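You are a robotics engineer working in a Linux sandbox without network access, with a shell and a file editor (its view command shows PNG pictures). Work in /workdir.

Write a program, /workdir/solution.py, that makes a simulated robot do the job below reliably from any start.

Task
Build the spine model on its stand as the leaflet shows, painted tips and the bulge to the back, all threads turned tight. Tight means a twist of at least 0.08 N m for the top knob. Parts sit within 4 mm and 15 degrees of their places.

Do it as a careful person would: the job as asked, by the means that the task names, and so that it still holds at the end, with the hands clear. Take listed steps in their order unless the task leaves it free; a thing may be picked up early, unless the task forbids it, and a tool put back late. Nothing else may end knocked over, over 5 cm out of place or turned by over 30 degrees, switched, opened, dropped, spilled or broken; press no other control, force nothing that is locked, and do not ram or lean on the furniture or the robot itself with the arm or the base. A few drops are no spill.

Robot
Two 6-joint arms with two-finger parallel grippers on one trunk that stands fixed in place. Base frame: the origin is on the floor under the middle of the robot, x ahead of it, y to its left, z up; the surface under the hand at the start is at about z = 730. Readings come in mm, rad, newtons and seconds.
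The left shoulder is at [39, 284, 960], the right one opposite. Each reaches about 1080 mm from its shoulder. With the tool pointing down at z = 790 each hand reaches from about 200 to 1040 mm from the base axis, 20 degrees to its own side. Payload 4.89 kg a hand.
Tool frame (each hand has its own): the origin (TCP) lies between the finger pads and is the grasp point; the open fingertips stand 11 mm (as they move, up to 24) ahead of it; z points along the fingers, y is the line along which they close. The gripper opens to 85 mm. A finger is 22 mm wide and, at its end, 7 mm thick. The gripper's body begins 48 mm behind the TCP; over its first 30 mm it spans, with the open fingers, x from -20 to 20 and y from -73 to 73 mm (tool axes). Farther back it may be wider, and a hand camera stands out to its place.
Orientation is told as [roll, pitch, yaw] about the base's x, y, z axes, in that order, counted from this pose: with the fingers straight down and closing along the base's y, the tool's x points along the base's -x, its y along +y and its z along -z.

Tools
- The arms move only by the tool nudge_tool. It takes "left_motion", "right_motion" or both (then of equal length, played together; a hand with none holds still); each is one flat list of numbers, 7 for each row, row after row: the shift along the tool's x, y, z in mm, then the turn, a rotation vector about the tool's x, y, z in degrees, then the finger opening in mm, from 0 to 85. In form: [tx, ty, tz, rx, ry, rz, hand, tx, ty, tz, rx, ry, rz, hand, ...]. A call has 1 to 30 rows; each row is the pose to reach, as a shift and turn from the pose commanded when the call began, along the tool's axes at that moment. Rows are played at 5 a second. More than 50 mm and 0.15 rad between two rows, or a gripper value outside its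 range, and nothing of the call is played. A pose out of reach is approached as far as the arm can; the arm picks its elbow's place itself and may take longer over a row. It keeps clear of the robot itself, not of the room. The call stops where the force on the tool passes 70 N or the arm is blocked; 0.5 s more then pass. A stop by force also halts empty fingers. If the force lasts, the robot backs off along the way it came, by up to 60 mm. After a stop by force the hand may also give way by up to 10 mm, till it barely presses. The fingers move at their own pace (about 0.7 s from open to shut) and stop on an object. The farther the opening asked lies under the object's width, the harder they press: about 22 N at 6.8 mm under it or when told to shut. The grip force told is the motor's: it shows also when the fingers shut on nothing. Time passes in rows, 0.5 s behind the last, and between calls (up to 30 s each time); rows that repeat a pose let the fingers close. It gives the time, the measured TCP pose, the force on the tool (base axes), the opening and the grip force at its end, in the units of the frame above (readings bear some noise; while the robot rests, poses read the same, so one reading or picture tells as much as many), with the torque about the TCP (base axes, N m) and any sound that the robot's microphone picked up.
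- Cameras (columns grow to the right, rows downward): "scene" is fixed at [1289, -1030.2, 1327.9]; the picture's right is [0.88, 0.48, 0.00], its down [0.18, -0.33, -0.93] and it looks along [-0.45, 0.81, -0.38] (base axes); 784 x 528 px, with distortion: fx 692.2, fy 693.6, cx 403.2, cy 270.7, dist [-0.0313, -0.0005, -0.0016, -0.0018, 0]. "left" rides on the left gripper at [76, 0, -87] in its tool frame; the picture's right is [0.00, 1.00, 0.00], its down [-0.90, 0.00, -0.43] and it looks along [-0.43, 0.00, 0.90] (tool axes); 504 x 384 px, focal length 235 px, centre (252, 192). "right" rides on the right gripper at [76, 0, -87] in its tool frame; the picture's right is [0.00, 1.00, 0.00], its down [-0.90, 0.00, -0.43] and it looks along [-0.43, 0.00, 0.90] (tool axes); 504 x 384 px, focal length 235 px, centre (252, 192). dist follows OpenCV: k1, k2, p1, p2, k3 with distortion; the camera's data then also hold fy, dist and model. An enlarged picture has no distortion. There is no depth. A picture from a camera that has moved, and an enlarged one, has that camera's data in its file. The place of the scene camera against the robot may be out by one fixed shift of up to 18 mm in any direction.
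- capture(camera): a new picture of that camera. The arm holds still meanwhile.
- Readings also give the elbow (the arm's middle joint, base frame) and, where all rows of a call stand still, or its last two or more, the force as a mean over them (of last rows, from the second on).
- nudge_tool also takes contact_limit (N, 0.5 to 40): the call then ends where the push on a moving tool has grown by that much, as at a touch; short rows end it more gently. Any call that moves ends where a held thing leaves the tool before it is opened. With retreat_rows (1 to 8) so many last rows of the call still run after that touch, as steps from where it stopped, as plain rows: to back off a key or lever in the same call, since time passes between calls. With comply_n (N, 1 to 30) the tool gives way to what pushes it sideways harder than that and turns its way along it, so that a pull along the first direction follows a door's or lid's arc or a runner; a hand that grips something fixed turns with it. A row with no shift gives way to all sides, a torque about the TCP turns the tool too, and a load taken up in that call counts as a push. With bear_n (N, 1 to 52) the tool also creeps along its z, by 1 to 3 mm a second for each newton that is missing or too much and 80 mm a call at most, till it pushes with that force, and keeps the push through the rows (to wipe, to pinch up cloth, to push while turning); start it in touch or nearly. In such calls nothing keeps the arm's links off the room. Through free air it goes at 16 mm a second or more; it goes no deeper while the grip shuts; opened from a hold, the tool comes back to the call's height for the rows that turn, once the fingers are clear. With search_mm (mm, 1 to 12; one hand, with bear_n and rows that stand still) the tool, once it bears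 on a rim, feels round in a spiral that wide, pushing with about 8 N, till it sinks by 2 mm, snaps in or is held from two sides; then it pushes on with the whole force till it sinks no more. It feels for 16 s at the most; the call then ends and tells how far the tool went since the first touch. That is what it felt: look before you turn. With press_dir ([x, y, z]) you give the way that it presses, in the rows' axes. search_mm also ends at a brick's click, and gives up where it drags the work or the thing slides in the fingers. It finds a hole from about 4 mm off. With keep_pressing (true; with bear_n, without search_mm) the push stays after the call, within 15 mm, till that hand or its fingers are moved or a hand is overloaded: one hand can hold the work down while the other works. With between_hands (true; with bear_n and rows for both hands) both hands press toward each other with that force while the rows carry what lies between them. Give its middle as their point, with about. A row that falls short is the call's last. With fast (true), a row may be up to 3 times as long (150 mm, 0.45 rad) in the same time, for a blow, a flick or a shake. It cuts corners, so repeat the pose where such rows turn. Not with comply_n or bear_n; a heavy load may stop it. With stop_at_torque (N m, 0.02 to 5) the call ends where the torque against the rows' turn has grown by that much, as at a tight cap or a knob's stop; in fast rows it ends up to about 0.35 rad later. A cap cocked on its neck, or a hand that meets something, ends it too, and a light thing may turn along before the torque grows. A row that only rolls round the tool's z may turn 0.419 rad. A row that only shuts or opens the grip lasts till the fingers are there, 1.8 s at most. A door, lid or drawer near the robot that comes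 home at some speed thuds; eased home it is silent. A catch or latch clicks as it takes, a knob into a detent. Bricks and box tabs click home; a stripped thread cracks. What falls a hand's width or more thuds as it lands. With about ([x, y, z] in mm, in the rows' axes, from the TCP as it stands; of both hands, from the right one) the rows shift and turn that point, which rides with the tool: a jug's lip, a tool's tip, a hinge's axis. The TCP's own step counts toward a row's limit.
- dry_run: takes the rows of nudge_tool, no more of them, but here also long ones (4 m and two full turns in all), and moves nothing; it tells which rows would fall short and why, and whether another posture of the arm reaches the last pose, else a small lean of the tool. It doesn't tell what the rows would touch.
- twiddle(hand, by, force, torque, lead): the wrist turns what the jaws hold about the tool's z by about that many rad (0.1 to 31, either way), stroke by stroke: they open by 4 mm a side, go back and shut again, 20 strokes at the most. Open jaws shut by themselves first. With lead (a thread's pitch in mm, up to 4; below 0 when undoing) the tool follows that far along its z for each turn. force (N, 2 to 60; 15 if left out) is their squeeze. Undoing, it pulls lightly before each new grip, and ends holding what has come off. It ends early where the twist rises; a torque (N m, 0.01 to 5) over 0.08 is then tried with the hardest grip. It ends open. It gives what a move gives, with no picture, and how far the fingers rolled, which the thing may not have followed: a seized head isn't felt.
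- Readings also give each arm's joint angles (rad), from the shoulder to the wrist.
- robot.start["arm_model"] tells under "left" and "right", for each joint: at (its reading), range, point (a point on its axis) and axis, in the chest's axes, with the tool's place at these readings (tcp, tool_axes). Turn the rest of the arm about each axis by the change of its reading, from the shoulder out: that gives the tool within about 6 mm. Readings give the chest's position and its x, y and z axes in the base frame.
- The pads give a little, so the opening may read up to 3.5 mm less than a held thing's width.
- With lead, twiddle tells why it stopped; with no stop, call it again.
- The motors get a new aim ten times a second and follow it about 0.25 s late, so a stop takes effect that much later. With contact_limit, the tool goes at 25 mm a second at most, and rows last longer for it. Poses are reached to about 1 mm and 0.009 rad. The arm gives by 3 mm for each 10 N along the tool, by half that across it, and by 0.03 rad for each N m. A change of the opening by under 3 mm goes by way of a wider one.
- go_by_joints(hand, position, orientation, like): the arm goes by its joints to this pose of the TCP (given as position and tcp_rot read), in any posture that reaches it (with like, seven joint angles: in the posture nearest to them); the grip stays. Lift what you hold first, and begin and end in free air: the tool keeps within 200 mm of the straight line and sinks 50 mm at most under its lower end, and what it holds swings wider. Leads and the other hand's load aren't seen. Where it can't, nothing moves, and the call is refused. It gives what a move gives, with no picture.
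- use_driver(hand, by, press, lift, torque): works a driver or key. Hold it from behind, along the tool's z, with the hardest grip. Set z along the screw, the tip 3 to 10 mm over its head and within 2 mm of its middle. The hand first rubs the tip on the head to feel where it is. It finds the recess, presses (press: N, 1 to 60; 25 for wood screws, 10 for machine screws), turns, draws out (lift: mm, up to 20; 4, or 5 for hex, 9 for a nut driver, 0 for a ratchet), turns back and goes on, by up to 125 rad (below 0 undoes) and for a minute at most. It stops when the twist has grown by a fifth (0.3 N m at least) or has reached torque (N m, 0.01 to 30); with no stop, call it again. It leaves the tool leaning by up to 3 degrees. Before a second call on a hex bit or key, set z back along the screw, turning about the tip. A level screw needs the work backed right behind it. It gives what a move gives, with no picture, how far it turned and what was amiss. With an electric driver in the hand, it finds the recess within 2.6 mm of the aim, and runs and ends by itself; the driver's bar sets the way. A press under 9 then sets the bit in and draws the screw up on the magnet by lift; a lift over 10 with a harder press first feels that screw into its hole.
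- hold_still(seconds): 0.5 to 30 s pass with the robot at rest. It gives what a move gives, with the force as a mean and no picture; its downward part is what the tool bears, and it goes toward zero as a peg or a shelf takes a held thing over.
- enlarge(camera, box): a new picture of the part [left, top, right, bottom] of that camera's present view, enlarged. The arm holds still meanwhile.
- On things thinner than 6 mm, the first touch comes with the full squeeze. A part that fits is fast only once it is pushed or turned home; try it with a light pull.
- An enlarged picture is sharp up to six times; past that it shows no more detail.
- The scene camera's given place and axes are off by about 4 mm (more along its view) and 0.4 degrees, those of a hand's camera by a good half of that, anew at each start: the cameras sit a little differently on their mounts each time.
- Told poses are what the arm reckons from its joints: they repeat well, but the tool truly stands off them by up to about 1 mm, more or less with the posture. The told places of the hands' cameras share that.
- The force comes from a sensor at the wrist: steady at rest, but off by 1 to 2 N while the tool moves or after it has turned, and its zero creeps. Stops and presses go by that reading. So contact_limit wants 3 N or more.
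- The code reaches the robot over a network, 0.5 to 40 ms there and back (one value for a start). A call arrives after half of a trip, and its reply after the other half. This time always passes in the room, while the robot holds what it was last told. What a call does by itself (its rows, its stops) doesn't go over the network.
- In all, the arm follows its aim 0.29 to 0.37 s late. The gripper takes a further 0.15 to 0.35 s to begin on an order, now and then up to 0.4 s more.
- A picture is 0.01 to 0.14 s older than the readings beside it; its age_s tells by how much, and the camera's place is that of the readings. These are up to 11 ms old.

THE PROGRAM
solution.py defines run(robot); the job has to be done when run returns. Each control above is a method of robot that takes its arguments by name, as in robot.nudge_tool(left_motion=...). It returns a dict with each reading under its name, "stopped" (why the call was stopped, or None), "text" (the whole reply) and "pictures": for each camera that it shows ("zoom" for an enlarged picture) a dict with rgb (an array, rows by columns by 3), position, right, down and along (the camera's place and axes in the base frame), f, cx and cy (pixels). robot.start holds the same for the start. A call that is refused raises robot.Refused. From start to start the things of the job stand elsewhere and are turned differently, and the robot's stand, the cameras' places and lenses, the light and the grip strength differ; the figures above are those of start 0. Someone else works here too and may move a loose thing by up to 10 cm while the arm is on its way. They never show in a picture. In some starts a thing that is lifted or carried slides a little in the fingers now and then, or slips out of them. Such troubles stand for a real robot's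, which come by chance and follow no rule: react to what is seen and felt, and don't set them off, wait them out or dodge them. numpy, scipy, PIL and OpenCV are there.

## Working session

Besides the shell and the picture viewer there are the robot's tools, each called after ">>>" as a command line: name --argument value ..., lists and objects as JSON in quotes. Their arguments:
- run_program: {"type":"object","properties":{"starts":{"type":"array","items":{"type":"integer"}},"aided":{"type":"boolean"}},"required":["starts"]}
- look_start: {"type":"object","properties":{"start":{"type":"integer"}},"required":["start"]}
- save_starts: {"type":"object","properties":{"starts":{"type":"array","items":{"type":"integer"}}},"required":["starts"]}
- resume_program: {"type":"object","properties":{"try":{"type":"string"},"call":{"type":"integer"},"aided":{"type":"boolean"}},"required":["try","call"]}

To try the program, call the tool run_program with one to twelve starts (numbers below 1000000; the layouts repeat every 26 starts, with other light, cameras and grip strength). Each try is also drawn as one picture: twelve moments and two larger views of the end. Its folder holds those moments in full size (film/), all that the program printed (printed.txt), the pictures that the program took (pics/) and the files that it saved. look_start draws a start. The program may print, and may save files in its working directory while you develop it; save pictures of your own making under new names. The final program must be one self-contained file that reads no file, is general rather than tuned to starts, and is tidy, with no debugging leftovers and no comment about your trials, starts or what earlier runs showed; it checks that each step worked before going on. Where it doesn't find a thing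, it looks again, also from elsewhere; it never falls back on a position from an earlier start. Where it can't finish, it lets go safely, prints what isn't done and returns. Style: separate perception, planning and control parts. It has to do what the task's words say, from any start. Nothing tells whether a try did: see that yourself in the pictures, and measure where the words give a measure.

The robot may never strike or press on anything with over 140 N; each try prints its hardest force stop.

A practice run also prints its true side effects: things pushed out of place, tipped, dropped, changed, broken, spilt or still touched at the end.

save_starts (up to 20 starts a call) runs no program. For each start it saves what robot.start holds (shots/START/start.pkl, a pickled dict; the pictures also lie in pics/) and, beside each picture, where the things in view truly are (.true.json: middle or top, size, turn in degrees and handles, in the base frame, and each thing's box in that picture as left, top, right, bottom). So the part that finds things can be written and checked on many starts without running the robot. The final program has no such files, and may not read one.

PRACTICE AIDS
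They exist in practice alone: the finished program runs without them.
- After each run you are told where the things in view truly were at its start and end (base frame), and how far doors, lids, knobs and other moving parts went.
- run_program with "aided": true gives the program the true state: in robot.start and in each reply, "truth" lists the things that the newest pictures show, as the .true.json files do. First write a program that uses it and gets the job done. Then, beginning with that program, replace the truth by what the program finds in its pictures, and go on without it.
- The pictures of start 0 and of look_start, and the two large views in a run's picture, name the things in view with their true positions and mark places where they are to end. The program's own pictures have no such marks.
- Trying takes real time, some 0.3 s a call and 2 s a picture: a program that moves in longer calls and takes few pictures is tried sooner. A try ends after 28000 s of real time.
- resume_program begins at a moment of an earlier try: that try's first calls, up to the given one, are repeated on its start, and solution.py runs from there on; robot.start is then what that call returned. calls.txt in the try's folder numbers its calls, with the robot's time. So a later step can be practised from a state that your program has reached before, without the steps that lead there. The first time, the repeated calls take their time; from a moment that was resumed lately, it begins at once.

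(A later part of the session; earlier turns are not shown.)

>>> run_program --starts '[5202,5205,5206,5209,5210,5213,5215]'

```text
start 5202: the program ran to its end; ended at 1393 s after 682 calls; force stops 0; side effects: none; picture: runs/060_start5202/film.png
truly, at the start (base frame, mm): large disc middle [646.0, -158.0, 735.0], turned 148.0 degrees; red marked vertebra middle [603.0, 142.0, 745.0], turned 84.0 degrees; bulging disc middle [881.0, -56.0, 735.0], turned -38.0 degrees; orange marked vertebra middle [436.0, 99.0, 745.0], turned 111.0 degrees; large disc middle [944.0, -131.0, 735.0], turned 62.0 degrees; yellow marked vertebra middle [596.0, -54.0, 744.0], turned -45.0 degrees; large disc middle [767.0, -199.0, 735.0], turned 16.0 degrees; green marked vertebra middle [655.0, 378.0, 744.0], turned -100.0 degrees; large disc middle [847.0, -161.0, 735.0], turned -151.0 degrees; teal marked vertebra middle [739.0, 254.0, 743.0], turned 72.0 degrees; small disc middle [1006.0, -44.0, 734.0], turned 99.0 degrees; blue marked vertebra middle [540.0, 33.0, 742.0], turned 50.0 degrees; small disc middle [840.0, 123.0, 734.0], turned 161.0 degrees; purple marked vertebra middle [501.0, 197.0, 741.0], turned -34.0 degrees; small disc middle [695.0, -237.0, 734.0], turned 152.0 degrees; top knob middle [884.0, -222.0, 737.0], turned -167.0 degrees
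truly, at the end (base frame, mm): large disc middle [749.0, 19.0, 819.0], turned 135.0 degrees; red marked vertebra middle [759.0, 31.0, 844.0], turned -45.0 degrees; bulging disc middle [745.0, 16.0, 855.0], turned -44.0 degrees; orange marked vertebra middle [756.0, 28.0, 877.0], turned -45.0 degrees; large disc middle [740.0, 11.0, 891.0], turned 135.0 degrees; yellow marked vertebra middle [756.0, 28.0, 911.0], turned -44.0 degrees; large disc middle [742.0, 13.0, 928.0], turned -45.0 degrees; green marked vertebra middle [758.0, 30.0, 945.0], turned -46.0 degrees; large disc middle [745.0, 16.0, 964.0], turned 135.0 degrees; teal marked vertebra middle [762.0, 35.0, 977.0], turned -44.0 degrees; small disc middle [751.0, 22.0, 1028.0], turned 131.0 degrees; blue marked vertebra middle [765.0, 38.0, 1010.0], turned -45.0 degrees; small disc middle [751.0, 23.0, 1057.0], turned 135.0 degrees; purple marked vertebra middle [767.0, 39.0, 1041.0], turned -45.0 degrees; small disc middle [748.0, 19.0, 997.0], turned 142.0 degrees; top knob middle [751.0, 23.0, 1070.0], turned -25.0 degrees
Setback: the fingers did not close on the L5 (red tip).
Setback: a part slipped out of the right hand.
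The knob is tight: it holds against 0.30 N m.
The spine model is built.

start 5205: the program ran to its end; ended at 1245 s after 605 calls; force stops 0; side effects: none; picture: runs/060_start5205/film.png
truly, at the start (base frame, mm): large disc middle [726.0, -313.0, 735.0], turned -104.0 degrees; red marked vertebra middle [477.0, -6.0, 745.0], turned -147.0 degrees; bulging disc middle [669.0, -215.0, 735.0], turned -138.0 degrees; orange marked vertebra middle [348.0, 39.0, 745.0], turned 180.0 degrees; large disc middle [820.0, -170.0, 735.0], turned 128.0 degrees; yellow marked vertebra middle [508.0, -159.0, 744.0], turned 37.0 degrees; large disc middle [580.0, -229.0, 735.0], turned 146.0 degrees; green marked vertebra middle [559.0, 237.0, 744.0], turned 144.0 degrees; large disc middle [829.0, -286.0, 735.0], turned 36.0 degrees; teal marked vertebra middle [640.0, 162.0, 743.0], turned 56.0 degrees; small disc middle [763.0, 84.0, 734.0], turned 96.0 degrees; blue marked vertebra middle [413.0, -90.0, 742.0], turned 71.0 degrees; small disc middle [869.0, -38.0, 734.0], turned 69.0 degrees; purple marked vertebra middle [560.0, 78.0, 741.0], turned 87.0 degrees; small disc middle [888.0, -128.0, 734.0], turned 63.0 degrees; top knob middle [788.0, -251.0, 737.0], turned 145.0 degrees
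truly, at the end (base frame, mm): large disc middle [669.0, -59.0, 892.0], turned -46.0 degrees; red marked vertebra middle [688.0, -39.0, 844.0], turned -44.0 degrees; bulging disc middle [673.0, -56.0, 855.0], turned -47.0 degrees; orange marked vertebra middle [685.0, -42.0, 877.0], turned -42.0 degrees; large disc middle [677.0, -50.0, 819.0], turned 133.0 degrees; yellow marked vertebra middle [686.0, -43.0, 911.0], turned -47.0 degrees; large disc middle [671.0, -57.0, 928.0], turned 135.0 degrees; green marked vertebra middle [688.0, -40.0, 945.0], turned -45.0 degrees; large disc middle [673.0, -56.0, 964.0], turned 135.0 degrees; teal marked vertebra middle [692.0, -36.0, 977.0], turned -45.0 degrees; small disc middle [678.0, -51.0, 997.0], turned 135.0 degrees; blue marked vertebra middle [694.0, -34.0, 1010.0], turned -44.0 degrees; small disc middle [680.0, -48.0, 1057.0], turned -37.0 degrees; purple marked vertebra middle [696.0, -31.0, 1041.0], turned -42.0 degrees; small disc middle [680.0, -48.0, 1028.0], turned -45.0 degrees; top knob middle [680.0, -48.0, 1070.0], turned 155.0 degrees
Setback: the fingers did not close on the L5 (red tip).
Setback: a part slipped out of the right hand.
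The knob is tight: it holds against 0.24 N m.
The spine model is built.

start 5206: the program ran to its end; ended at 1316 s after 621 calls; force stops 0; side effects: none; picture: runs/060_start5206/film.png
truly, at the start (base frame, mm): large disc middle [786.0, -334.0, 735.0], turned -96.0 degrees; red marked vertebra middle [677.0, -177.0, 745.0], turned -38.0 degrees; bulging disc middle [918.0, -237.0, 735.0], turned -142.0 degrees; orange marked vertebra middle [403.0, 29.0, 745.0], turned 160.0 degrees; large disc middle [702.0, -291.0, 735.0], turned 101.0 degrees; yellow marked vertebra middle [583.0, -108.0, 744.0], turned -135.0 degrees; large disc middle [794.0, -230.0, 735.0], turned -144.0 degrees; green marked vertebra middle [706.0, 216.0, 744.0], turned -20.0 degrees; large disc middle [835.0, -139.0, 735.0], turned -45.0 degrees; teal marked vertebra middle [628.0, 74.0, 743.0], turned 17.0 degrees; small disc middle [915.0, -13.0, 734.0], turned 154.0 degrees; blue marked vertebra middle [518.0, -10.0, 742.0], turned -139.0 degrees; small disc middle [981.0, -175.0, 734.0], turned -54.0 degrees; purple marked vertebra middle [494.0, 99.0, 741.0], turned -38.0 degrees; small disc middle [901.0, -329.0, 734.0], turned -25.0 degrees; top knob middle [885.0, -170.0, 737.0], turned -110.0 degrees
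truly, at the end (base frame, mm): large disc middle [741.0, -58.0, 928.0], turned -47.0 degrees; red marked vertebra middle [759.0, -40.0, 844.0], turned -44.0 degrees; bulging disc middle [744.0, -55.0, 855.0], turned -49.0 degrees; orange marked vertebra middle [756.0, -43.0, 877.0], turned -45.0 degrees; large disc middle [740.0, -59.0, 891.0], turned 133.0 degrees; yellow marked vertebra middle [757.0, -44.0, 911.0], turned -47.0 degrees; large disc middle [745.0, -55.0, 964.0], turned 134.0 degrees; green marked vertebra middle [760.0, -41.0, 945.0], turned -47.0 degrees; large disc middle [747.0, -51.0, 819.0], turned -44.0 degrees; teal marked vertebra middle [761.0, -37.0, 978.0], turned -41.0 degrees; small disc middle [751.0, -49.0, 1028.0], turned 135.0 degrees; blue marked vertebra middle [766.0, -34.0, 1010.0], turned -45.0 degrees; small disc middle [749.0, -51.0, 997.0], turned -45.0 degrees; purple marked vertebra middle [768.0, -32.0, 1041.0], turned -45.0 degrees; small disc middle [752.0, -49.0, 1057.0], turned -46.0 degrees; top knob middle [751.0, -48.0, 1070.0], turned -83.0 degrees
Setback: the fingers did not close on the L2 (green tip).
The knob is tight: it holds against 0.40 N m.
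The spine model is built.

start 5209: the program ran to its end; ended at 1404 s after 722 calls; force stops 0; side effects: none; picture: runs/060_start5209/film.png
truly, at the start (base frame, mm): large disc middle [762.0, -197.0, 735.0], turned -136.0 degrees; red marked vertebra middle [549.0, 46.0, 745.0], turned 20.0 degrees; bulging disc middle [695.0, -306.0, 735.0], turned -148.0 degrees; orange marked vertebra middle [350.0, 27.0, 745.0], turned -65.0 degrees; large disc middle [836.0, -217.0, 735.0], turned 1.0 degrees; yellow marked vertebra middle [543.0, -127.0, 744.0], turned -37.0 degrees; large disc middle [855.0, -125.0, 735.0], turned -151.0 degrees; green marked vertebra middle [533.0, 225.0, 744.0], turned -45.0 degrees; large disc middle [741.0, 66.0, 735.0], turned 38.0 degrees; teal marked vertebra middle [683.0, 212.0, 743.0], turned -25.0 degrees; small disc middle [647.0, -190.0, 734.0], turned 56.0 degrees; blue marked vertebra middle [439.0, -73.0, 742.0], turned 61.0 degrees; small disc middle [887.0, -49.0, 734.0], turned 69.0 degrees; purple marked vertebra middle [449.0, 129.0, 741.0], turned 36.0 degrees; small disc middle [893.0, -269.0, 734.0], turned -41.0 degrees; top knob middle [787.0, 27.0, 737.0], turned -159.0 degrees
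truly, at the end (base frame, mm): large disc middle [670.0, -60.0, 891.0], turned 135.0 degrees; red marked vertebra middle [689.0, -40.0, 844.0], turned -45.0 degrees; bulging disc middle [674.0, -55.0, 855.0], turned -46.0 degrees; orange marked vertebra middle [686.0, -43.0, 877.0], turned -45.0 degrees; large disc middle [674.0, -55.0, 964.0], turned -44.0 degrees; yellow marked vertebra middle [686.0, -43.0, 911.0], turned -45.0 degrees; large disc middle [670.0, -58.0, 928.0], turned 127.0 degrees; green marked vertebra middle [687.0, -40.0, 945.0], turned -41.0 degrees; large disc middle [677.0, -51.0, 819.0], turned 135.0 degrees; teal marked vertebra middle [691.0, -36.0, 977.0], turned -44.0 degrees; small disc middle [677.0, -51.0, 997.0], turned 136.0 degrees; blue marked vertebra middle [695.0, -33.0, 1010.0], turned -45.0 degrees; small disc middle [681.0, -48.0, 1057.0], turned -43.0 degrees; purple marked vertebra middle [697.0, -32.0, 1041.0], turned -46.0 degrees; small disc middle [680.0, -49.0, 1028.0], turned -44.0 degrees; top knob middle [680.0, -48.0, 1070.0], turned -145.0 degrees
Setback: the fingers met something on their way to the blue disc.
Setback: a part slipped out of the left hand.
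The knob is tight: it holds against 0.28 N m.
The spine model is built.

start 5210: the program ran to its end; ended at 1266 s after 613 calls; force stops 0; side effects: none; picture: runs/060_start5210/film.png
truly, at the start (base frame, mm): large disc middle [920.0, -169.0, 735.0], turned 139.0 degrees; red marked vertebra middle [601.0, 78.0, 745.0], turned -58.0 degrees; bulging disc middle [839.0, -254.0, 735.0], turned -76.0 degrees; orange marked vertebra middle [351.0, 16.0, 745.0], turned -79.0 degrees; large disc middle [835.0, -86.0, 735.0], turned 19.0 degrees; yellow marked vertebra middle [513.0, -176.0, 744.0], turned -28.0 degrees; large disc middle [670.0, -267.0, 735.0], turned 131.0 degrees; green marked vertebra middle [603.0, 239.0, 744.0], turned 39.0 degrees; large disc middle [497.0, -51.0, 735.0], turned -144.0 degrees; teal marked vertebra middle [736.0, 202.0, 743.0], turned -17.0 degrees; small disc middle [781.0, -129.0, 734.0], turned -62.0 degrees; blue marked vertebra middle [412.0, -109.0, 742.0], turned -167.0 degrees; small disc middle [717.0, 89.0, 734.0], turned -33.0 degrees; purple marked vertebra middle [466.0, 101.0, 741.0], turned -176.0 degrees; small disc middle [875.0, -346.0, 734.0], turned -80.0 degrees; top knob middle [707.0, -348.0, 737.0], turned 146.0 degrees
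truly, at the end (base frame, mm): large disc middle [674.0, -55.0, 964.0], turned 135.0 degrees; red marked vertebra middle [688.0, -40.0, 844.0], turned -45.0 degrees; bulging disc middle [673.0, -55.0, 855.0], turned -45.0 degrees; orange marked vertebra middle [685.0, -42.0, 877.0], turned -45.0 degrees; large disc middle [670.0, -58.0, 892.0], turned -45.0 degrees; yellow marked vertebra middle [685.0, -43.0, 911.0], turned -44.0 degrees; large disc middle [677.0, -52.0, 819.0], turned 135.0 degrees; green marked vertebra middle [687.0, -40.0, 945.0], turned -45.0 degrees; large disc middle [670.0, -58.0, 928.0], turned 135.0 degrees; teal marked vertebra middle [691.0, -36.0, 977.0], turned -43.0 degrees; small disc middle [678.0, -51.0, 997.0], turned -45.0 degrees; blue marked vertebra middle [694.0, -33.0, 1010.0], turned -45.0 degrees; small disc middle [680.0, -48.0, 1028.0], turned -44.0 degrees; purple marked vertebra middle [695.0, -31.0, 1041.0], turned -42.0 degrees; small disc middle [680.0, -47.0, 1057.0], turned 135.0 degrees; top knob middle [680.0, -48.0, 1070.0], turned -122.0 degrees
Setback: the fingers did not close on the L1 (teal tip).
The knob is tight: it holds against 0.29 N m.
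The spine model is built.

start 5213: the program ran to its end; ended at 1252 s after 622 calls; force stops 0; side effects: none; picture: runs/060_start5213/film.png
truly, at the start (base frame, mm): large disc middle [735.0, -197.0, 735.0], turned -51.0 degrees; red marked vertebra middle [720.0, 95.0, 745.0], turned 44.0 degrees; bulging disc middle [1040.0, -172.0, 735.0], turned -45.0 degrees; orange marked vertebra middle [524.0, 26.0, 745.0], turned 94.0 degrees; large disc middle [941.0, -281.0, 735.0], turned 80.0 degrees; yellow marked vertebra middle [664.0, -121.0, 744.0], turned 72.0 degrees; large disc middle [694.0, -274.0, 735.0], turned -85.0 degrees; green marked vertebra middle [810.0, 300.0, 744.0], turned -52.0 degrees; large disc middle [787.0, -320.0, 735.0], turned -40.0 degrees; teal marked vertebra middle [835.0, 168.0, 743.0], turned -114.0 degrees; small disc middle [851.0, -355.0, 734.0], turned 128.0 degrees; blue marked vertebra middle [611.0, -30.0, 742.0], turned -42.0 degrees; small disc middle [1037.0, -81.0, 734.0], turned 33.0 degrees; purple marked vertebra middle [619.0, 157.0, 741.0], turned -53.0 degrees; small disc middle [960.0, -132.0, 734.0], turned -106.0 degrees; top knob middle [831.0, -199.0, 737.0], turned 138.0 degrees
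truly, at the end (base frame, mm): large disc middle [811.0, -60.0, 891.0], turned -46.0 degrees; red marked vertebra middle [831.0, -40.0, 844.0], turned -45.0 degrees; bulging disc middle [815.0, -56.0, 855.0], turned -45.0 degrees; orange marked vertebra middle [827.0, -43.0, 877.0], turned -45.0 degrees; large disc middle [815.0, -55.0, 964.0], turned 134.0 degrees; yellow marked vertebra middle [827.0, -43.0, 911.0], turned -44.0 degrees; large disc middle [813.0, -58.0, 928.0], turned -45.0 degrees; green marked vertebra middle [830.0, -41.0, 945.0], turned -47.0 degrees; large disc middle [819.0, -52.0, 819.0], turned -45.0 degrees; teal marked vertebra middle [834.0, -36.0, 977.0], turned -44.0 degrees; small disc middle [819.0, -52.0, 997.0], turned 134.0 degrees; blue marked vertebra middle [837.0, -34.0, 1010.0], turned -45.0 degrees; small disc middle [822.0, -48.0, 1056.0], turned 136.0 degrees; purple marked vertebra middle [838.0, -32.0, 1041.0], turned -45.0 degrees; small disc middle [821.0, -49.0, 1028.0], turned 134.0 degrees; top knob middle [822.0, -48.0, 1070.0], turned -170.0 degrees
Setback: the fingers did not close on the grey disc.
The knob is tight: it holds against 0.39 N m.
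The spine model is built.

start 5215: the program ran to its end; ended at 1663 s after 928 calls; force stops 0; side effects: none; picture: runs/060_start5215/film.png
truly, at the start (base frame, mm): large disc middle [664.0, -237.0, 735.0], turned -22.0 degrees; red marked vertebra middle [612.0, 32.0, 745.0], turned 46.0 degrees; bulging disc middle [920.0, -202.0, 735.0], turned -120.0 degrees; orange marked vertebra middle [423.0, 25.0, 745.0], turned -67.0 degrees; large disc middle [938.0, -301.0, 735.0], turned 59.0 degrees; yellow marked vertebra middle [620.0, -117.0, 744.0], turned 35.0 degrees; large disc middle [797.0, -233.0, 735.0], turned 78.0 degrees; green marked vertebra middle [621.0, 222.0, 744.0], turned -3.0 degrees; large disc middle [905.0, -79.0, 735.0], turned 20.0 degrees; teal marked vertebra middle [833.0, 182.0, 743.0], turned -67.0 degrees; small disc middle [591.0, -215.0, 734.0], turned 29.0 degrees; blue marked vertebra middle [518.0, -53.0, 742.0], turned -71.0 degrees; small disc middle [981.0, -129.0, 734.0], turned -91.0 degrees; purple marked vertebra middle [534.0, 103.0, 741.0], turned 102.0 degrees; small disc middle [737.0, -372.0, 734.0], turned 8.0 degrees; top knob middle [840.0, 32.0, 737.0], turned 44.0 degrees
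truly, at the end (base frame, mm): large disc middle [748.0, -52.0, 819.0], turned -45.0 degrees; red marked vertebra middle [759.0, -40.0, 844.0], turned -45.0 degrees; bulging disc middle [744.0, -56.0, 855.0], turned -46.0 degrees; orange marked vertebra middle [756.0, -43.0, 877.0], turned -45.0 degrees; large disc middle [742.0, -58.0, 928.0], turned -52.0 degrees; yellow marked vertebra middle [757.0, -44.0, 911.0], turned -47.0 degrees; large disc middle [740.0, -60.0, 891.0], turned 135.0 degrees; green marked vertebra middle [759.0, -40.0, 945.0], turned -46.0 degrees; large disc middle [744.0, -55.0, 964.0], turned -46.0 degrees; teal marked vertebra middle [763.0, -36.0, 977.0], turned -45.0 degrees; small disc middle [751.0, -49.0, 1028.0], turned -49.0 degrees; blue marked vertebra middle [766.0, -33.0, 1010.0], turned -45.0 degrees; small disc middle [748.0, -52.0, 997.0], turned -49.0 degrees; purple marked vertebra middle [768.0, -32.0, 1041.0], turned -45.0 degrees; small disc middle [752.0, -48.0, 1057.0], turned 135.0 degrees; top knob middle [751.0, -48.0, 1070.0], turned 85.0 degrees
Setback: the fingers did not close on the L5 (red tip).
Setback: a part slipped out of the left hand.
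Setback: a part slipped out of the left hand.
The knob is tight: it holds against 0.26 N m.
The spine model is built.
```

View /workdir/runs/060_start5215/film.png

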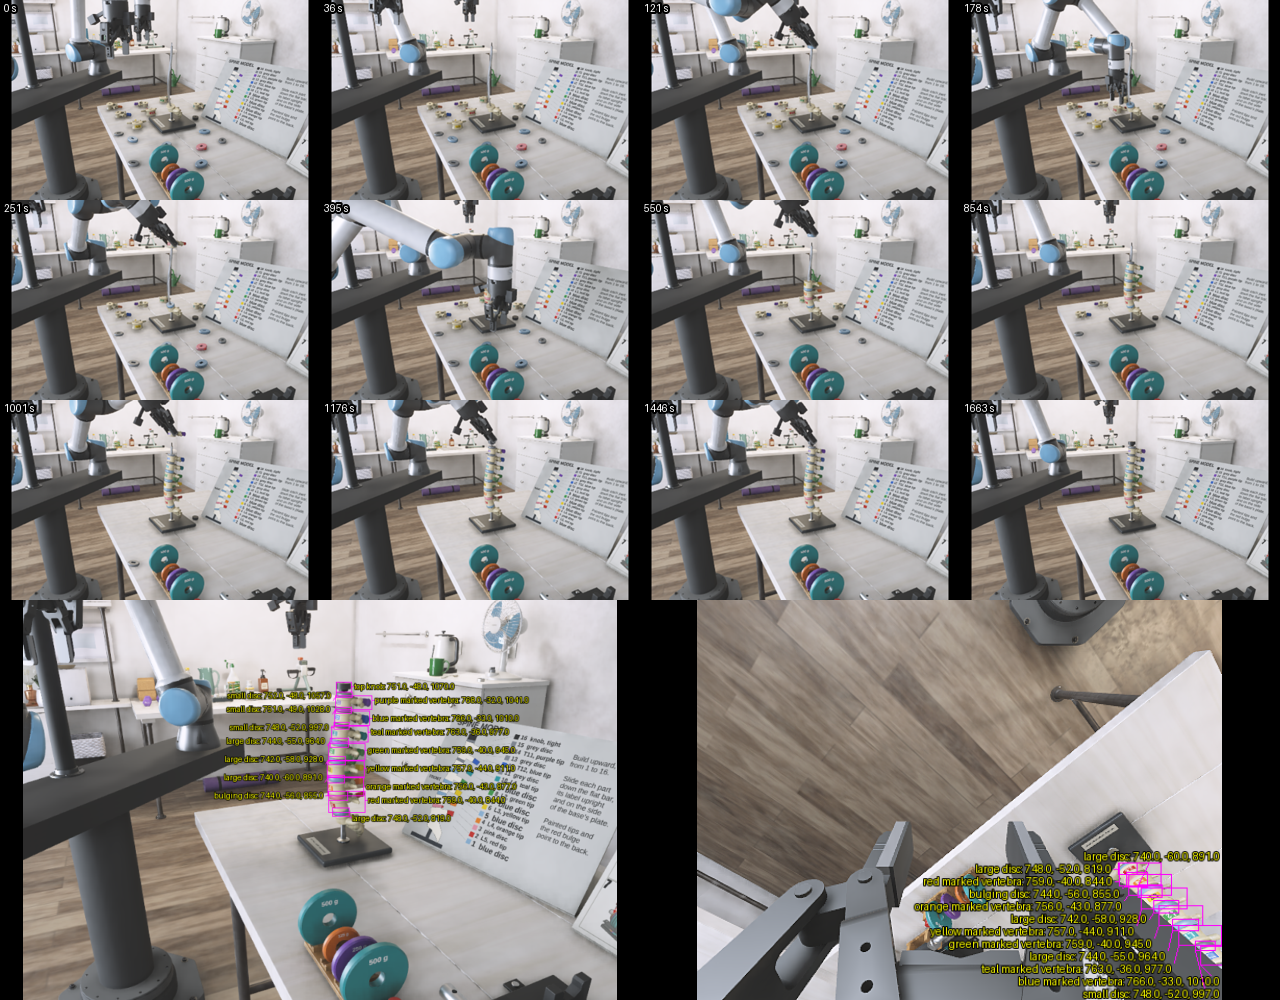

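>>> run_program --starts '[5217,5218,5221,5223,5224,5225,6026]'

```text
start 5217: the program ran to its end; ended at 1425 s after 775 calls; force stops 0; side effects: none; picture: runs/061_start5217/film.png
truly, at the start (base frame, mm): large disc middle [916.0, -90.0, 735.0], turned 36.0 degrees; red marked vertebra middle [639.0, 87.0, 745.0], turned -38.0 degrees; bulging disc middle [819.0, -154.0, 735.0], turned 89.0 degrees; orange marked vertebra middle [485.0, 83.0, 745.0], turned -122.0 degrees; large disc middle [762.0, -214.0, 735.0], turned -60.0 degrees; yellow marked vertebra middle [601.0, -110.0, 744.0], turned 148.0 degrees; large disc middle [792.0, -292.0, 735.0], turned -74.0 degrees; green marked vertebra middle [678.0, 319.0, 744.0], turned -15.0 degrees; large disc middle [941.0, -246.0, 735.0], turned -18.0 degrees; teal marked vertebra middle [720.0, 154.0, 743.0], turned -45.0 degrees; small disc middle [728.0, -130.0, 734.0], turned 125.0 degrees; blue marked vertebra middle [561.0, 8.0, 742.0], turned 46.0 degrees; small disc middle [821.0, 210.0, 734.0], turned -170.0 degrees; purple marked vertebra middle [572.0, 172.0, 741.0], turned -90.0 degrees; small disc middle [847.0, -232.0, 734.0], turned 128.0 degrees; top knob middle [946.0, -146.0, 737.0], turned -34.0 degrees
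truly, at the end (base frame, mm): large disc middle [780.0, -20.0, 964.0], turned -46.0 degrees; red marked vertebra middle [794.0, -4.0, 844.0], turned -45.0 degrees; bulging disc middle [780.0, -21.0, 855.0], turned -45.0 degrees; orange marked vertebra middle [791.0, -7.0, 877.0], turned -45.0 degrees; large disc middle [783.0, -17.0, 819.0], turned -45.0 degrees; yellow marked vertebra middle [791.0, -7.0, 911.0], turned -44.0 degrees; large disc middle [776.0, -25.0, 891.0], turned -45.0 degrees; green marked vertebra middle [795.0, -6.0, 945.0], turned -47.0 degrees; large disc middle [778.0, -23.0, 928.0], turned 134.0 degrees; teal marked vertebra middle [798.0, -1.0, 977.0], turned -44.0 degrees; small disc middle [784.0, -15.0, 997.0], turned 135.0 degrees; blue marked vertebra middle [801.0, 2.0, 1010.0], turned -47.0 degrees; small disc middle [786.0, -12.0, 1057.0], turned -45.0 degrees; purple marked vertebra middle [802.0, 4.0, 1041.0], turned -45.0 degrees; small disc middle [786.0, -14.0, 1028.0], turned 135.0 degrees; top knob middle [786.0, -13.0, 1070.0], turned 31.0 degrees
Setback: the fingers did not close on the pink disc.
Setback: a part slipped out of the right hand.
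The knob is tight: it holds against 0.30 N m.
The spine model is built.

start 5218: the program ran to its end; ended at 1280 s after 663 calls; force stops 0; side effects: none; picture: runs/061_start5218/film.png
truly, at the start (base frame, mm): large disc middle [661.0, -235.0, 735.0], turned 103.0 degrees; red marked vertebra middle [485.0, -8.0, 745.0], turned -47.0 degrees; bulging disc middle [769.0, -168.0, 735.0], turned 117.0 degrees; orange marked vertebra middle [328.0, 30.0, 745.0], turned 37.0 degrees; large disc middle [611.0, -167.0, 735.0], turned -125.0 degrees; yellow marked vertebra middle [525.0, -125.0, 744.0], turned -45.0 degrees; large disc middle [650.0, -328.0, 735.0], turned -1.0 degrees; green marked vertebra middle [592.0, 204.0, 744.0], turned -120.0 degrees; large disc middle [832.0, -217.0, 735.0], turned 111.0 degrees; teal marked vertebra middle [709.0, 152.0, 743.0], turned 10.0 degrees; small disc middle [735.0, -263.0, 734.0], turned -179.0 degrees; blue marked vertebra middle [383.0, -80.0, 742.0], turned -86.0 degrees; small disc middle [902.0, -34.0, 734.0], turned -146.0 degrees; purple marked vertebra middle [509.0, 119.0, 741.0], turned 133.0 degrees; small disc middle [880.0, -304.0, 734.0], turned -159.0 degrees; top knob middle [902.0, -210.0, 737.0], turned 133.0 degrees
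truly, at the end (base frame, mm): large disc middle [670.0, -58.0, 892.0], turned 135.0 degrees; red marked vertebra middle [689.0, -40.0, 844.0], turned -45.0 degrees; bulging disc middle [674.0, -55.0, 855.0], turned -44.0 degrees; orange marked vertebra middle [685.0, -43.0, 877.0], turned -45.0 degrees; large disc middle [674.0, -54.0, 964.0], turned -46.0 degrees; yellow marked vertebra middle [685.0, -42.0, 911.0], turned -44.0 degrees; large disc middle [670.0, -58.0, 928.0], turned -45.0 degrees; green marked vertebra middle [689.0, -40.0, 944.0], turned -45.0 degrees; large disc middle [677.0, -52.0, 819.0], turned 135.0 degrees; teal marked vertebra middle [692.0, -36.0, 977.0], turned -44.0 degrees; small disc middle [680.0, -48.0, 1028.0], turned -44.0 degrees; blue marked vertebra middle [695.0, -33.0, 1010.0], turned -45.0 degrees; small disc middle [681.0, -47.0, 1057.0], turned 134.0 degrees; purple marked vertebra middle [697.0, -32.0, 1041.0], turned -45.0 degrees; small disc middle [677.0, -51.0, 997.0], turned -44.0 degrees; top knob middle [680.0, -48.0, 1070.0], turned -175.0 degrees
Setback: the fingers did not close on the L5 (red tip).
The knob is tight: it holds against 0.27 N m.
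The spine model is built.

start 5221: the program ran to its end; ended at 1364 s after 641 calls; force stops 0; side effects: none; picture: runs/061_start5221/film.png
truly, at the start (base frame, mm): large disc middle [839.0, -237.0, 735.0], turned -174.0 degrees; red marked vertebra middle [570.0, -8.0, 745.0], turned 80.0 degrees; bulging disc middle [828.0, -1.0, 735.0], turned 69.0 degrees; orange marked vertebra middle [394.0, 2.0, 745.0], turned 137.0 degrees; large disc middle [940.0, -184.0, 735.0], turned -29.0 degrees; yellow marked vertebra middle [591.0, -160.0, 744.0], turned -54.0 degrees; large disc middle [650.0, -321.0, 735.0], turned 143.0 degrees; green marked vertebra middle [574.0, 166.0, 744.0], turned -35.0 degrees; large disc middle [895.0, -53.0, 735.0], turned 142.0 degrees; teal marked vertebra middle [710.0, 138.0, 743.0], turned -168.0 degrees; small disc middle [707.0, -404.0, 734.0], turned -7.0 degrees; blue marked vertebra middle [443.0, -118.0, 742.0], turned 148.0 degrees; small disc middle [798.0, -168.0, 734.0], turned 0.0 degrees; purple marked vertebra middle [491.0, 91.0, 741.0], turned 102.0 degrees; small disc middle [747.0, -325.0, 734.0], turned 46.0 degrees; top knob middle [692.0, -232.0, 737.0], turned -143.0 degrees
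truly, at the end (base frame, mm): large disc middle [710.0, -90.0, 964.0], turned 135.0 degrees; red marked vertebra middle [724.0, -76.0, 844.0], turned -45.0 degrees; bulging disc middle [709.0, -91.0, 855.0], turned -47.0 degrees; orange marked vertebra middle [721.0, -78.0, 877.0], turned -45.0 degrees; large disc middle [706.0, -94.0, 928.0], turned -44.0 degrees; yellow marked vertebra middle [720.0, -78.0, 911.0], turned -43.0 degrees; large disc middle [706.0, -94.0, 892.0], turned 135.0 degrees; green marked vertebra middle [723.0, -76.0, 945.0], turned -43.0 degrees; large disc middle [713.0, -87.0, 819.0], turned 133.0 degrees; teal marked vertebra middle [728.0, -73.0, 977.0], turned -48.0 degrees; small disc middle [717.0, -84.0, 1057.0], turned 134.0 degrees; blue marked vertebra middle [730.0, -68.0, 1010.0], turned -43.0 degrees; small disc middle [714.0, -87.0, 997.0], turned -45.0 degrees; purple marked vertebra middle [733.0, -68.0, 1041.0], turned -45.0 degrees; small disc middle [715.0, -84.0, 1028.0], turned 135.0 degrees; top knob middle [716.0, -84.0, 1070.0], turned -125.0 degrees
Setback: a part slipped out of the left hand.
Setback: a part slipped out of the left hand.
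Setback: a part slipped out of the left hand.
The knob is tight: it holds against 0.32 N m.
The spine model is built.

start 5223: the program ran to its end; ended at 1418 s after 783 calls; force stops 0; side effects: none; picture: runs/061_start5223/film.png
truly, at the start (base frame, mm): large disc middle [800.0, -98.0, 735.0], turned 150.0 degrees; red marked vertebra middle [626.0, 148.0, 745.0], turned -49.0 degrees; bulging disc middle [726.0, -149.0, 735.0], turned -103.0 degrees; orange marked vertebra middle [427.0, 124.0, 745.0], turned 149.0 degrees; large disc middle [932.0, -134.0, 735.0], turned -141.0 degrees; yellow marked vertebra middle [610.0, -50.0, 744.0], turned -19.0 degrees; large disc middle [883.0, -71.0, 735.0], turned 97.0 degrees; green marked vertebra middle [775.0, 338.0, 744.0], turned -57.0 degrees; large disc middle [1007.0, -115.0, 735.0], turned 142.0 degrees; teal marked vertebra middle [680.0, 253.0, 743.0], turned 159.0 degrees; small disc middle [910.0, 142.0, 734.0], turned 15.0 degrees; blue marked vertebra middle [534.0, 43.0, 742.0], turned 43.0 degrees; small disc middle [816.0, 233.0, 734.0], turned -41.0 degrees; purple marked vertebra middle [512.0, 203.0, 741.0], turned -31.0 degrees; small disc middle [858.0, -219.0, 734.0], turned 10.0 degrees; top knob middle [1002.0, 26.0, 737.0], turned 115.0 degrees
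truly, at the end (base frame, mm): large disc middle [783.0, 55.0, 819.0], turned 135.0 degrees; red marked vertebra middle [794.0, 67.0, 844.0], turned -45.0 degrees; bulging disc middle [780.0, 50.0, 855.0], turned -47.0 degrees; orange marked vertebra middle [791.0, 63.0, 877.0], turned -45.0 degrees; large disc middle [777.0, 49.0, 928.0], turned 135.0 degrees; yellow marked vertebra middle [793.0, 62.0, 911.0], turned -48.0 degrees; large disc middle [775.0, 47.0, 891.0], turned 134.0 degrees; green marked vertebra middle [793.0, 66.0, 945.0], turned -41.0 degrees; large disc middle [780.0, 52.0, 964.0], turned 135.0 degrees; teal marked vertebra middle [797.0, 69.0, 977.0], turned -44.0 degrees; small disc middle [786.0, 59.0, 1057.0], turned -46.0 degrees; blue marked vertebra middle [802.0, 71.0, 1010.0], turned -51.0 degrees; small disc middle [785.0, 58.0, 1028.0], turned -45.0 degrees; purple marked vertebra middle [802.0, 75.0, 1041.0], turned -45.0 degrees; small disc middle [783.0, 55.0, 997.0], turned 135.0 degrees; top knob middle [786.0, 58.0, 1070.0], turned -179.0 degrees
The knob is tight: it holds against 0.30 N m.
The spine model is built.

start 5224: the program ran to its end; ended at 1408 s after 717 calls; force stops 0; side effects: none; picture: runs/061_start5224/film.png
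truly, at the start (base frame, mm): large disc middle [575.0, -104.0, 735.0], turned -134.0 degrees; red marked vertebra middle [445.0, -30.0, 745.0], turned -103.0 degrees; bulging disc middle [923.0, 191.0, 735.0], turned -48.0 degrees; orange marked vertebra middle [334.0, -153.0, 745.0], turned 0.0 degrees; large disc middle [821.0, 119.0, 735.0], turned 41.0 degrees; yellow marked vertebra middle [464.0, -175.0, 744.0], turned 48.0 degrees; large disc middle [666.0, 196.0, 735.0], turned 10.0 degrees; green marked vertebra middle [418.0, 236.0, 744.0], turned 170.0 degrees; large disc middle [728.0, 30.0, 735.0], turned 97.0 degrees; teal marked vertebra middle [383.0, 81.0, 743.0], turned -73.0 degrees; small disc middle [511.0, 208.0, 734.0], turned 130.0 degrees; blue marked vertebra middle [668.0, -117.0, 742.0], turned -124.0 degrees; small disc middle [909.0, 43.0, 734.0], turned 41.0 degrees; purple marked vertebra middle [317.0, -17.0, 741.0], turned -95.0 degrees; small disc middle [737.0, 144.0, 734.0], turned -165.0 degrees; top knob middle [765.0, -83.0, 737.0], turned 43.0 degrees
truly, at the end (base frame, mm): large disc middle [615.0, 43.0, 819.0], turned -179.0 degrees; red marked vertebra middle [614.0, 59.0, 844.0], turned 0.0 degrees; bulging disc middle [616.0, 37.0, 855.0], turned 0.0 degrees; orange marked vertebra middle [615.0, 55.0, 877.0], turned 1.0 degrees; large disc middle [616.0, 32.0, 892.0], turned 0.0 degrees; yellow marked vertebra middle [615.0, 55.0, 911.0], turned -2.0 degrees; large disc middle [615.0, 39.0, 964.0], turned 0.0 degrees; green marked vertebra middle [615.0, 59.0, 944.0], turned 0.0 degrees; large disc middle [615.0, 33.0, 928.0], turned 180.0 degrees; teal marked vertebra middle [616.0, 64.0, 977.0], turned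 -2.0 degrees; small disc middle [616.0, 47.0, 1028.0], turned 178.0 degrees; blue marked vertebra middle [616.0, 68.0, 1010.0], turned 0.0 degrees; small disc middle [616.0, 47.0, 1057.0], turned -3.0 degrees; purple marked vertebra middle [615.0, 71.0, 1041.0], turned 1.0 degrees; small disc middle [616.0, 44.0, 997.0], turned 179.0 degrees; top knob middle [615.0, 47.0, 1070.0], turned 35.0 degrees
The knob is tight: it holds against 0.34 N m.
The spine model is built.

start 5225: the program ran to its end; ended at 1309 s after 657 calls; force stops 0; side effects: none; picture: runs/061_start5225/film.png
truly, at the start (base frame, mm): large disc middle [1076.0, -182.0, 735.0], turned 173.0 degrees; red marked vertebra middle [642.0, 76.0, 745.0], turned -123.0 degrees; bulging disc middle [970.0, -144.0, 735.0], turned 177.0 degrees; orange marked vertebra middle [435.0, 40.0, 745.0], turned -53.0 degrees; large disc middle [734.0, -280.0, 735.0], turned 163.0 degrees; yellow marked vertebra middle [572.0, -144.0, 744.0], turned -37.0 degrees; large disc middle [670.0, -183.0, 735.0], turned -58.0 degrees; green marked vertebra middle [607.0, 229.0, 744.0], turned -135.0 degrees; large disc middle [901.0, -75.0, 735.0], turned 137.0 degrees; teal marked vertebra middle [714.0, 173.0, 743.0], turned -164.0 degrees; small disc middle [845.0, -131.0, 734.0], turned -101.0 degrees; blue marked vertebra middle [536.0, -43.0, 742.0], turned -43.0 degrees; small disc middle [914.0, -190.0, 734.0], turned -22.0 degrees; purple marked vertebra middle [493.0, 155.0, 741.0], turned 179.0 degrees; small disc middle [956.0, -286.0, 734.0], turned 129.0 degrees; top knob middle [820.0, 93.0, 737.0], turned 164.0 degrees
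truly, at the end (base frame, mm): large disc middle [744.0, -55.0, 964.0], turned 135.0 degrees; red marked vertebra middle [760.0, -40.0, 844.0], turned -46.0 degrees; bulging disc middle [744.0, -56.0, 855.0], turned -43.0 degrees; orange marked vertebra middle [757.0, -44.0, 877.0], turned -47.0 degrees; large disc middle [741.0, -58.0, 928.0], turned 137.0 degrees; yellow marked vertebra middle [756.0, -43.0, 911.0], turned -44.0 degrees; large disc middle [741.0, -59.0, 892.0], turned -43.0 degrees; green marked vertebra middle [758.0, -40.0, 945.0], turned -45.0 degrees; large disc middle [747.0, -52.0, 819.0], turned 137.0 degrees; teal marked vertebra middle [762.0, -37.0, 977.0], turned -47.0 degrees; small disc middle [750.0, -49.0, 1028.0], turned -46.0 degrees; blue marked vertebra middle [765.0, -33.0, 1010.0], turned -45.0 degrees; small disc middle [748.0, -51.0, 997.0], turned -44.0 degrees; purple marked vertebra middle [767.0, -32.0, 1041.0], turned -46.0 degrees; small disc middle [750.0, -48.0, 1057.0], turned 133.0 degrees; top knob middle [751.0, -48.0, 1070.0], turned -155.0 degrees
Setback: a part slipped out of the right hand.
The knob is tight: it holds against 0.32 N m.
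The spine model is built.

start 6026: the program ran to its end; ended at 1318 s after 640 calls; force stops 0; side effects: none; picture: runs/061_start6026/film.png
truly, at the start (base frame, mm): large disc middle [670.0, -88.0, 735.0], turned 81.0 degrees; red marked vertebra middle [475.0, 20.0, 745.0], turned 3.0 degrees; bulging disc middle [926.0, 163.0, 735.0], turned 89.0 degrees; orange marked vertebra middle [333.0, -97.0, 745.0], turned -10.0 degrees; large disc middle [763.0, -80.0, 735.0], turned 95.0 degrees; yellow marked vertebra middle [587.0, -94.0, 744.0], turned 0.0 degrees; large disc middle [629.0, -176.0, 735.0], turned -91.0 degrees; green marked vertebra middle [371.0, 227.0, 744.0], turned -161.0 degrees; large disc middle [759.0, 59.0, 735.0], turned -81.0 degrees; teal marked vertebra middle [450.0, 118.0, 743.0], turned 0.0 degrees; small disc middle [765.0, -14.0, 734.0], turned 87.0 degrees; blue marked vertebra middle [458.0, -106.0, 742.0], turned -144.0 degrees; small disc middle [815.0, -101.0, 734.0], turned -90.0 degrees; purple marked vertebra middle [317.0, 13.0, 741.0], turned 33.0 degrees; small disc middle [748.0, -154.0, 734.0], turned 141.0 degrees; top knob middle [940.0, 95.0, 737.0], turned 35.0 degrees
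truly, at the end (base frame, mm): large disc middle [616.0, 33.0, 928.0], turned -180.0 degrees; red marked vertebra middle [616.0, 59.0, 844.0], turned 0.0 degrees; bulging disc middle [616.0, 38.0, 855.0], turned 0.0 degrees; orange marked vertebra middle [616.0, 55.0, 877.0], turned 0.0 degrees; large disc middle [616.0, 43.0, 819.0], turned 180.0 degrees; yellow marked vertebra middle [615.0, 54.0, 911.0], turned 1.0 degrees; large disc middle [616.0, 32.0, 891.0], turned 0.0 degrees; green marked vertebra middle [615.0, 58.0, 945.0], turned 1.0 degrees; large disc middle [616.0, 38.0, 964.0], turned -1.0 degrees; teal marked vertebra middle [615.0, 64.0, 977.0], turned 2.0 degrees; small disc middle [616.0, 48.0, 1057.0], turned 1.0 degrees; blue marked vertebra middle [615.0, 68.0, 1010.0], turned 0.0 degrees; small disc middle [616.0, 46.0, 1028.0], turned -1.0 degrees; purple marked vertebra middle [616.0, 71.0, 1041.0], turned -2.0 degrees; small disc middle [616.0, 43.0, 997.0], turned -180.0 degrees; top knob middle [615.0, 47.0, 1070.0], turned 124.0 degrees
The knob is tight: it holds against 0.31 N m.
The spine model is built.
```

```bash
cd /workdir && cmp solution.py dev/final_v6.py && echo same; grep -nE "open\(|imwrite|\.save\(|pickle|truth|import |debug|TODO|start [0-9]|trial|earlier run|sleep" solution.py; echo ---; grep -n "print(" solution.py; echo ---; ls runs/061_start5224/film | tail -5; ls runs/061_start5224/pics | tail -8; cat runs/06[01]_start*/printed.txt | sed -E 's/(close on|way to) the .*/\1 a part/; s/(left|right) hand/hand/; s/against [0-9.]+/against X/' | sort | uniq -c; grep -h "holds against" runs/06[01]_start*/printed.txt | sort | sed -n '1p;$p'
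```

```text
same
12:import contextlib
13:import functools
14:import itertools
15:from dataclasses import dataclass, field, replace
17:import cv2
18:import numpy as np
19:from scipy.sparse.csgraph import dijkstra
20:from scipy.spatial import cKDTree
21:from scipy.spatial.transform import Rotation
355:        trials = best + np.array(list(itertools.product(*axes)))
356:        batches = np.array_split(guess @ frame(*trials.T), len(trials) // 400 + 1)
359:        best, support = trials[scores.argmax()], float(scores.max())
724:        trials = [fitted(frame(x, y, TABLE_Z, yaw * DEG), 4.0, 2) for yaw in range(0, 360, 30)]
725:        footing, support = fitted(max(trials, key=lambda trial: trial[1])[0], 1.5, 4)
783:    def support(trial):
784:        bone, paint, band = silhouette(picture, kind, middle(*trial), window)
788:    def refined(trial):
791:                trial = max((trial, trial + step, trial - step), key=support)
792:        return trial
---
2035:        print(f"The knob is tight: it holds against {twist:.2f} N m.")
2080:            print(f"Setback: {setback}.")
2105:        print("The spine model is built.")
2108:        print(f"Not finished: {reason}. Still to do: {left}.")
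---
07_693s.png
08_856s.png
09_1003s.png
10_1247s.png
11_1408s.png
564_zoom.json
564_zoom.png
579_zoom.json
579_zoom.png
595_zoom.json
595_zoom.png
611_zoom.json
611_zoom.png
     10 Setback: a part slipped out of the hand.
      8 Setback: the fingers did not close on a part
      1 Setback: the fingers met something on their way to a part
     14 The knob is tight: it holds against X N m.
     14 The spine model is built.
The knob is tight: it holds against 0.24 N m.
The knob is tight: it holds against 0.40 N m.
```

View /workdir/runs/061_start5224/film.png

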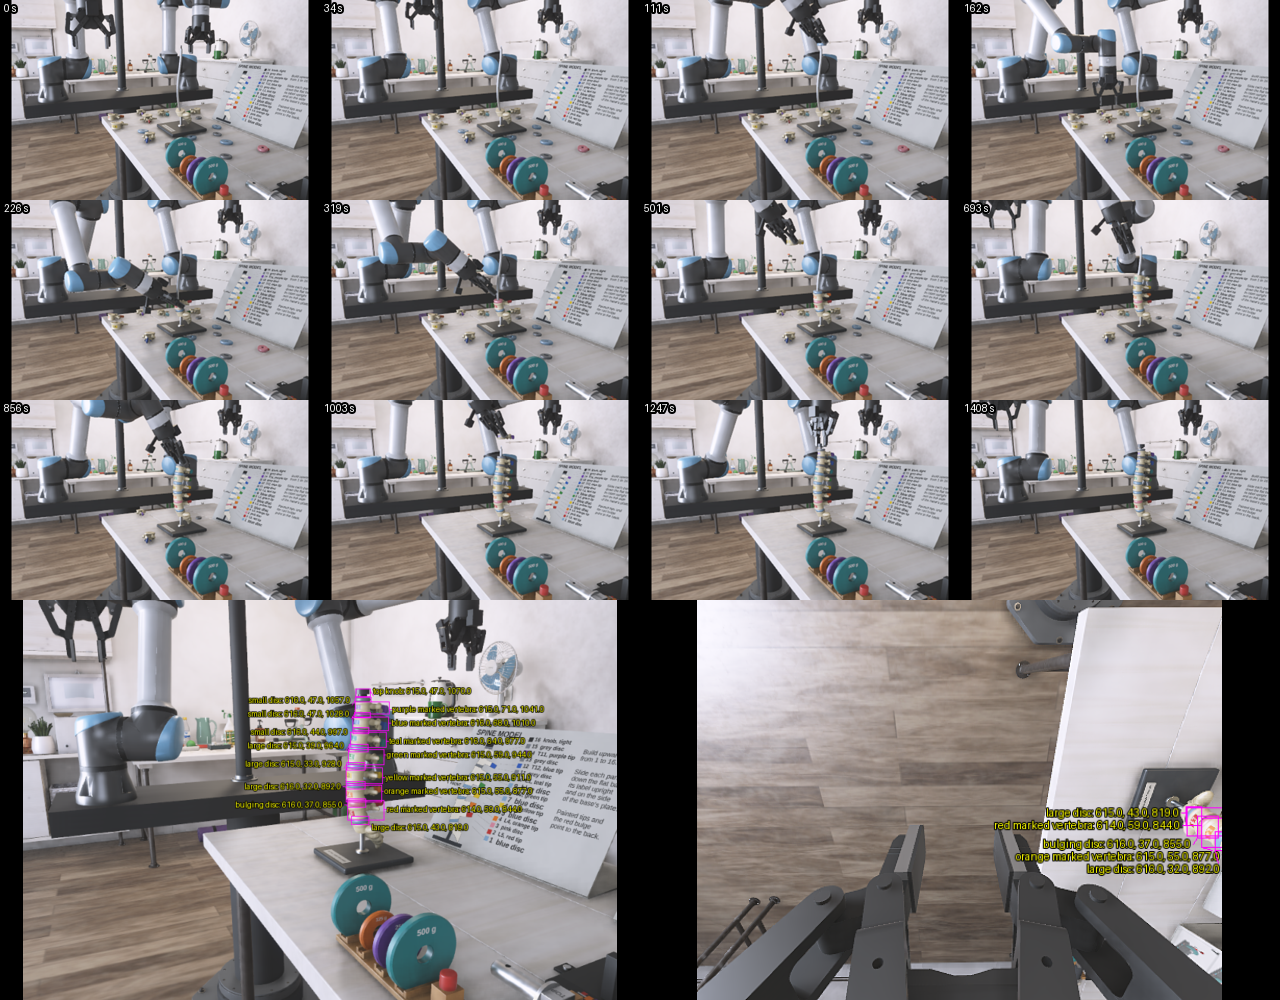

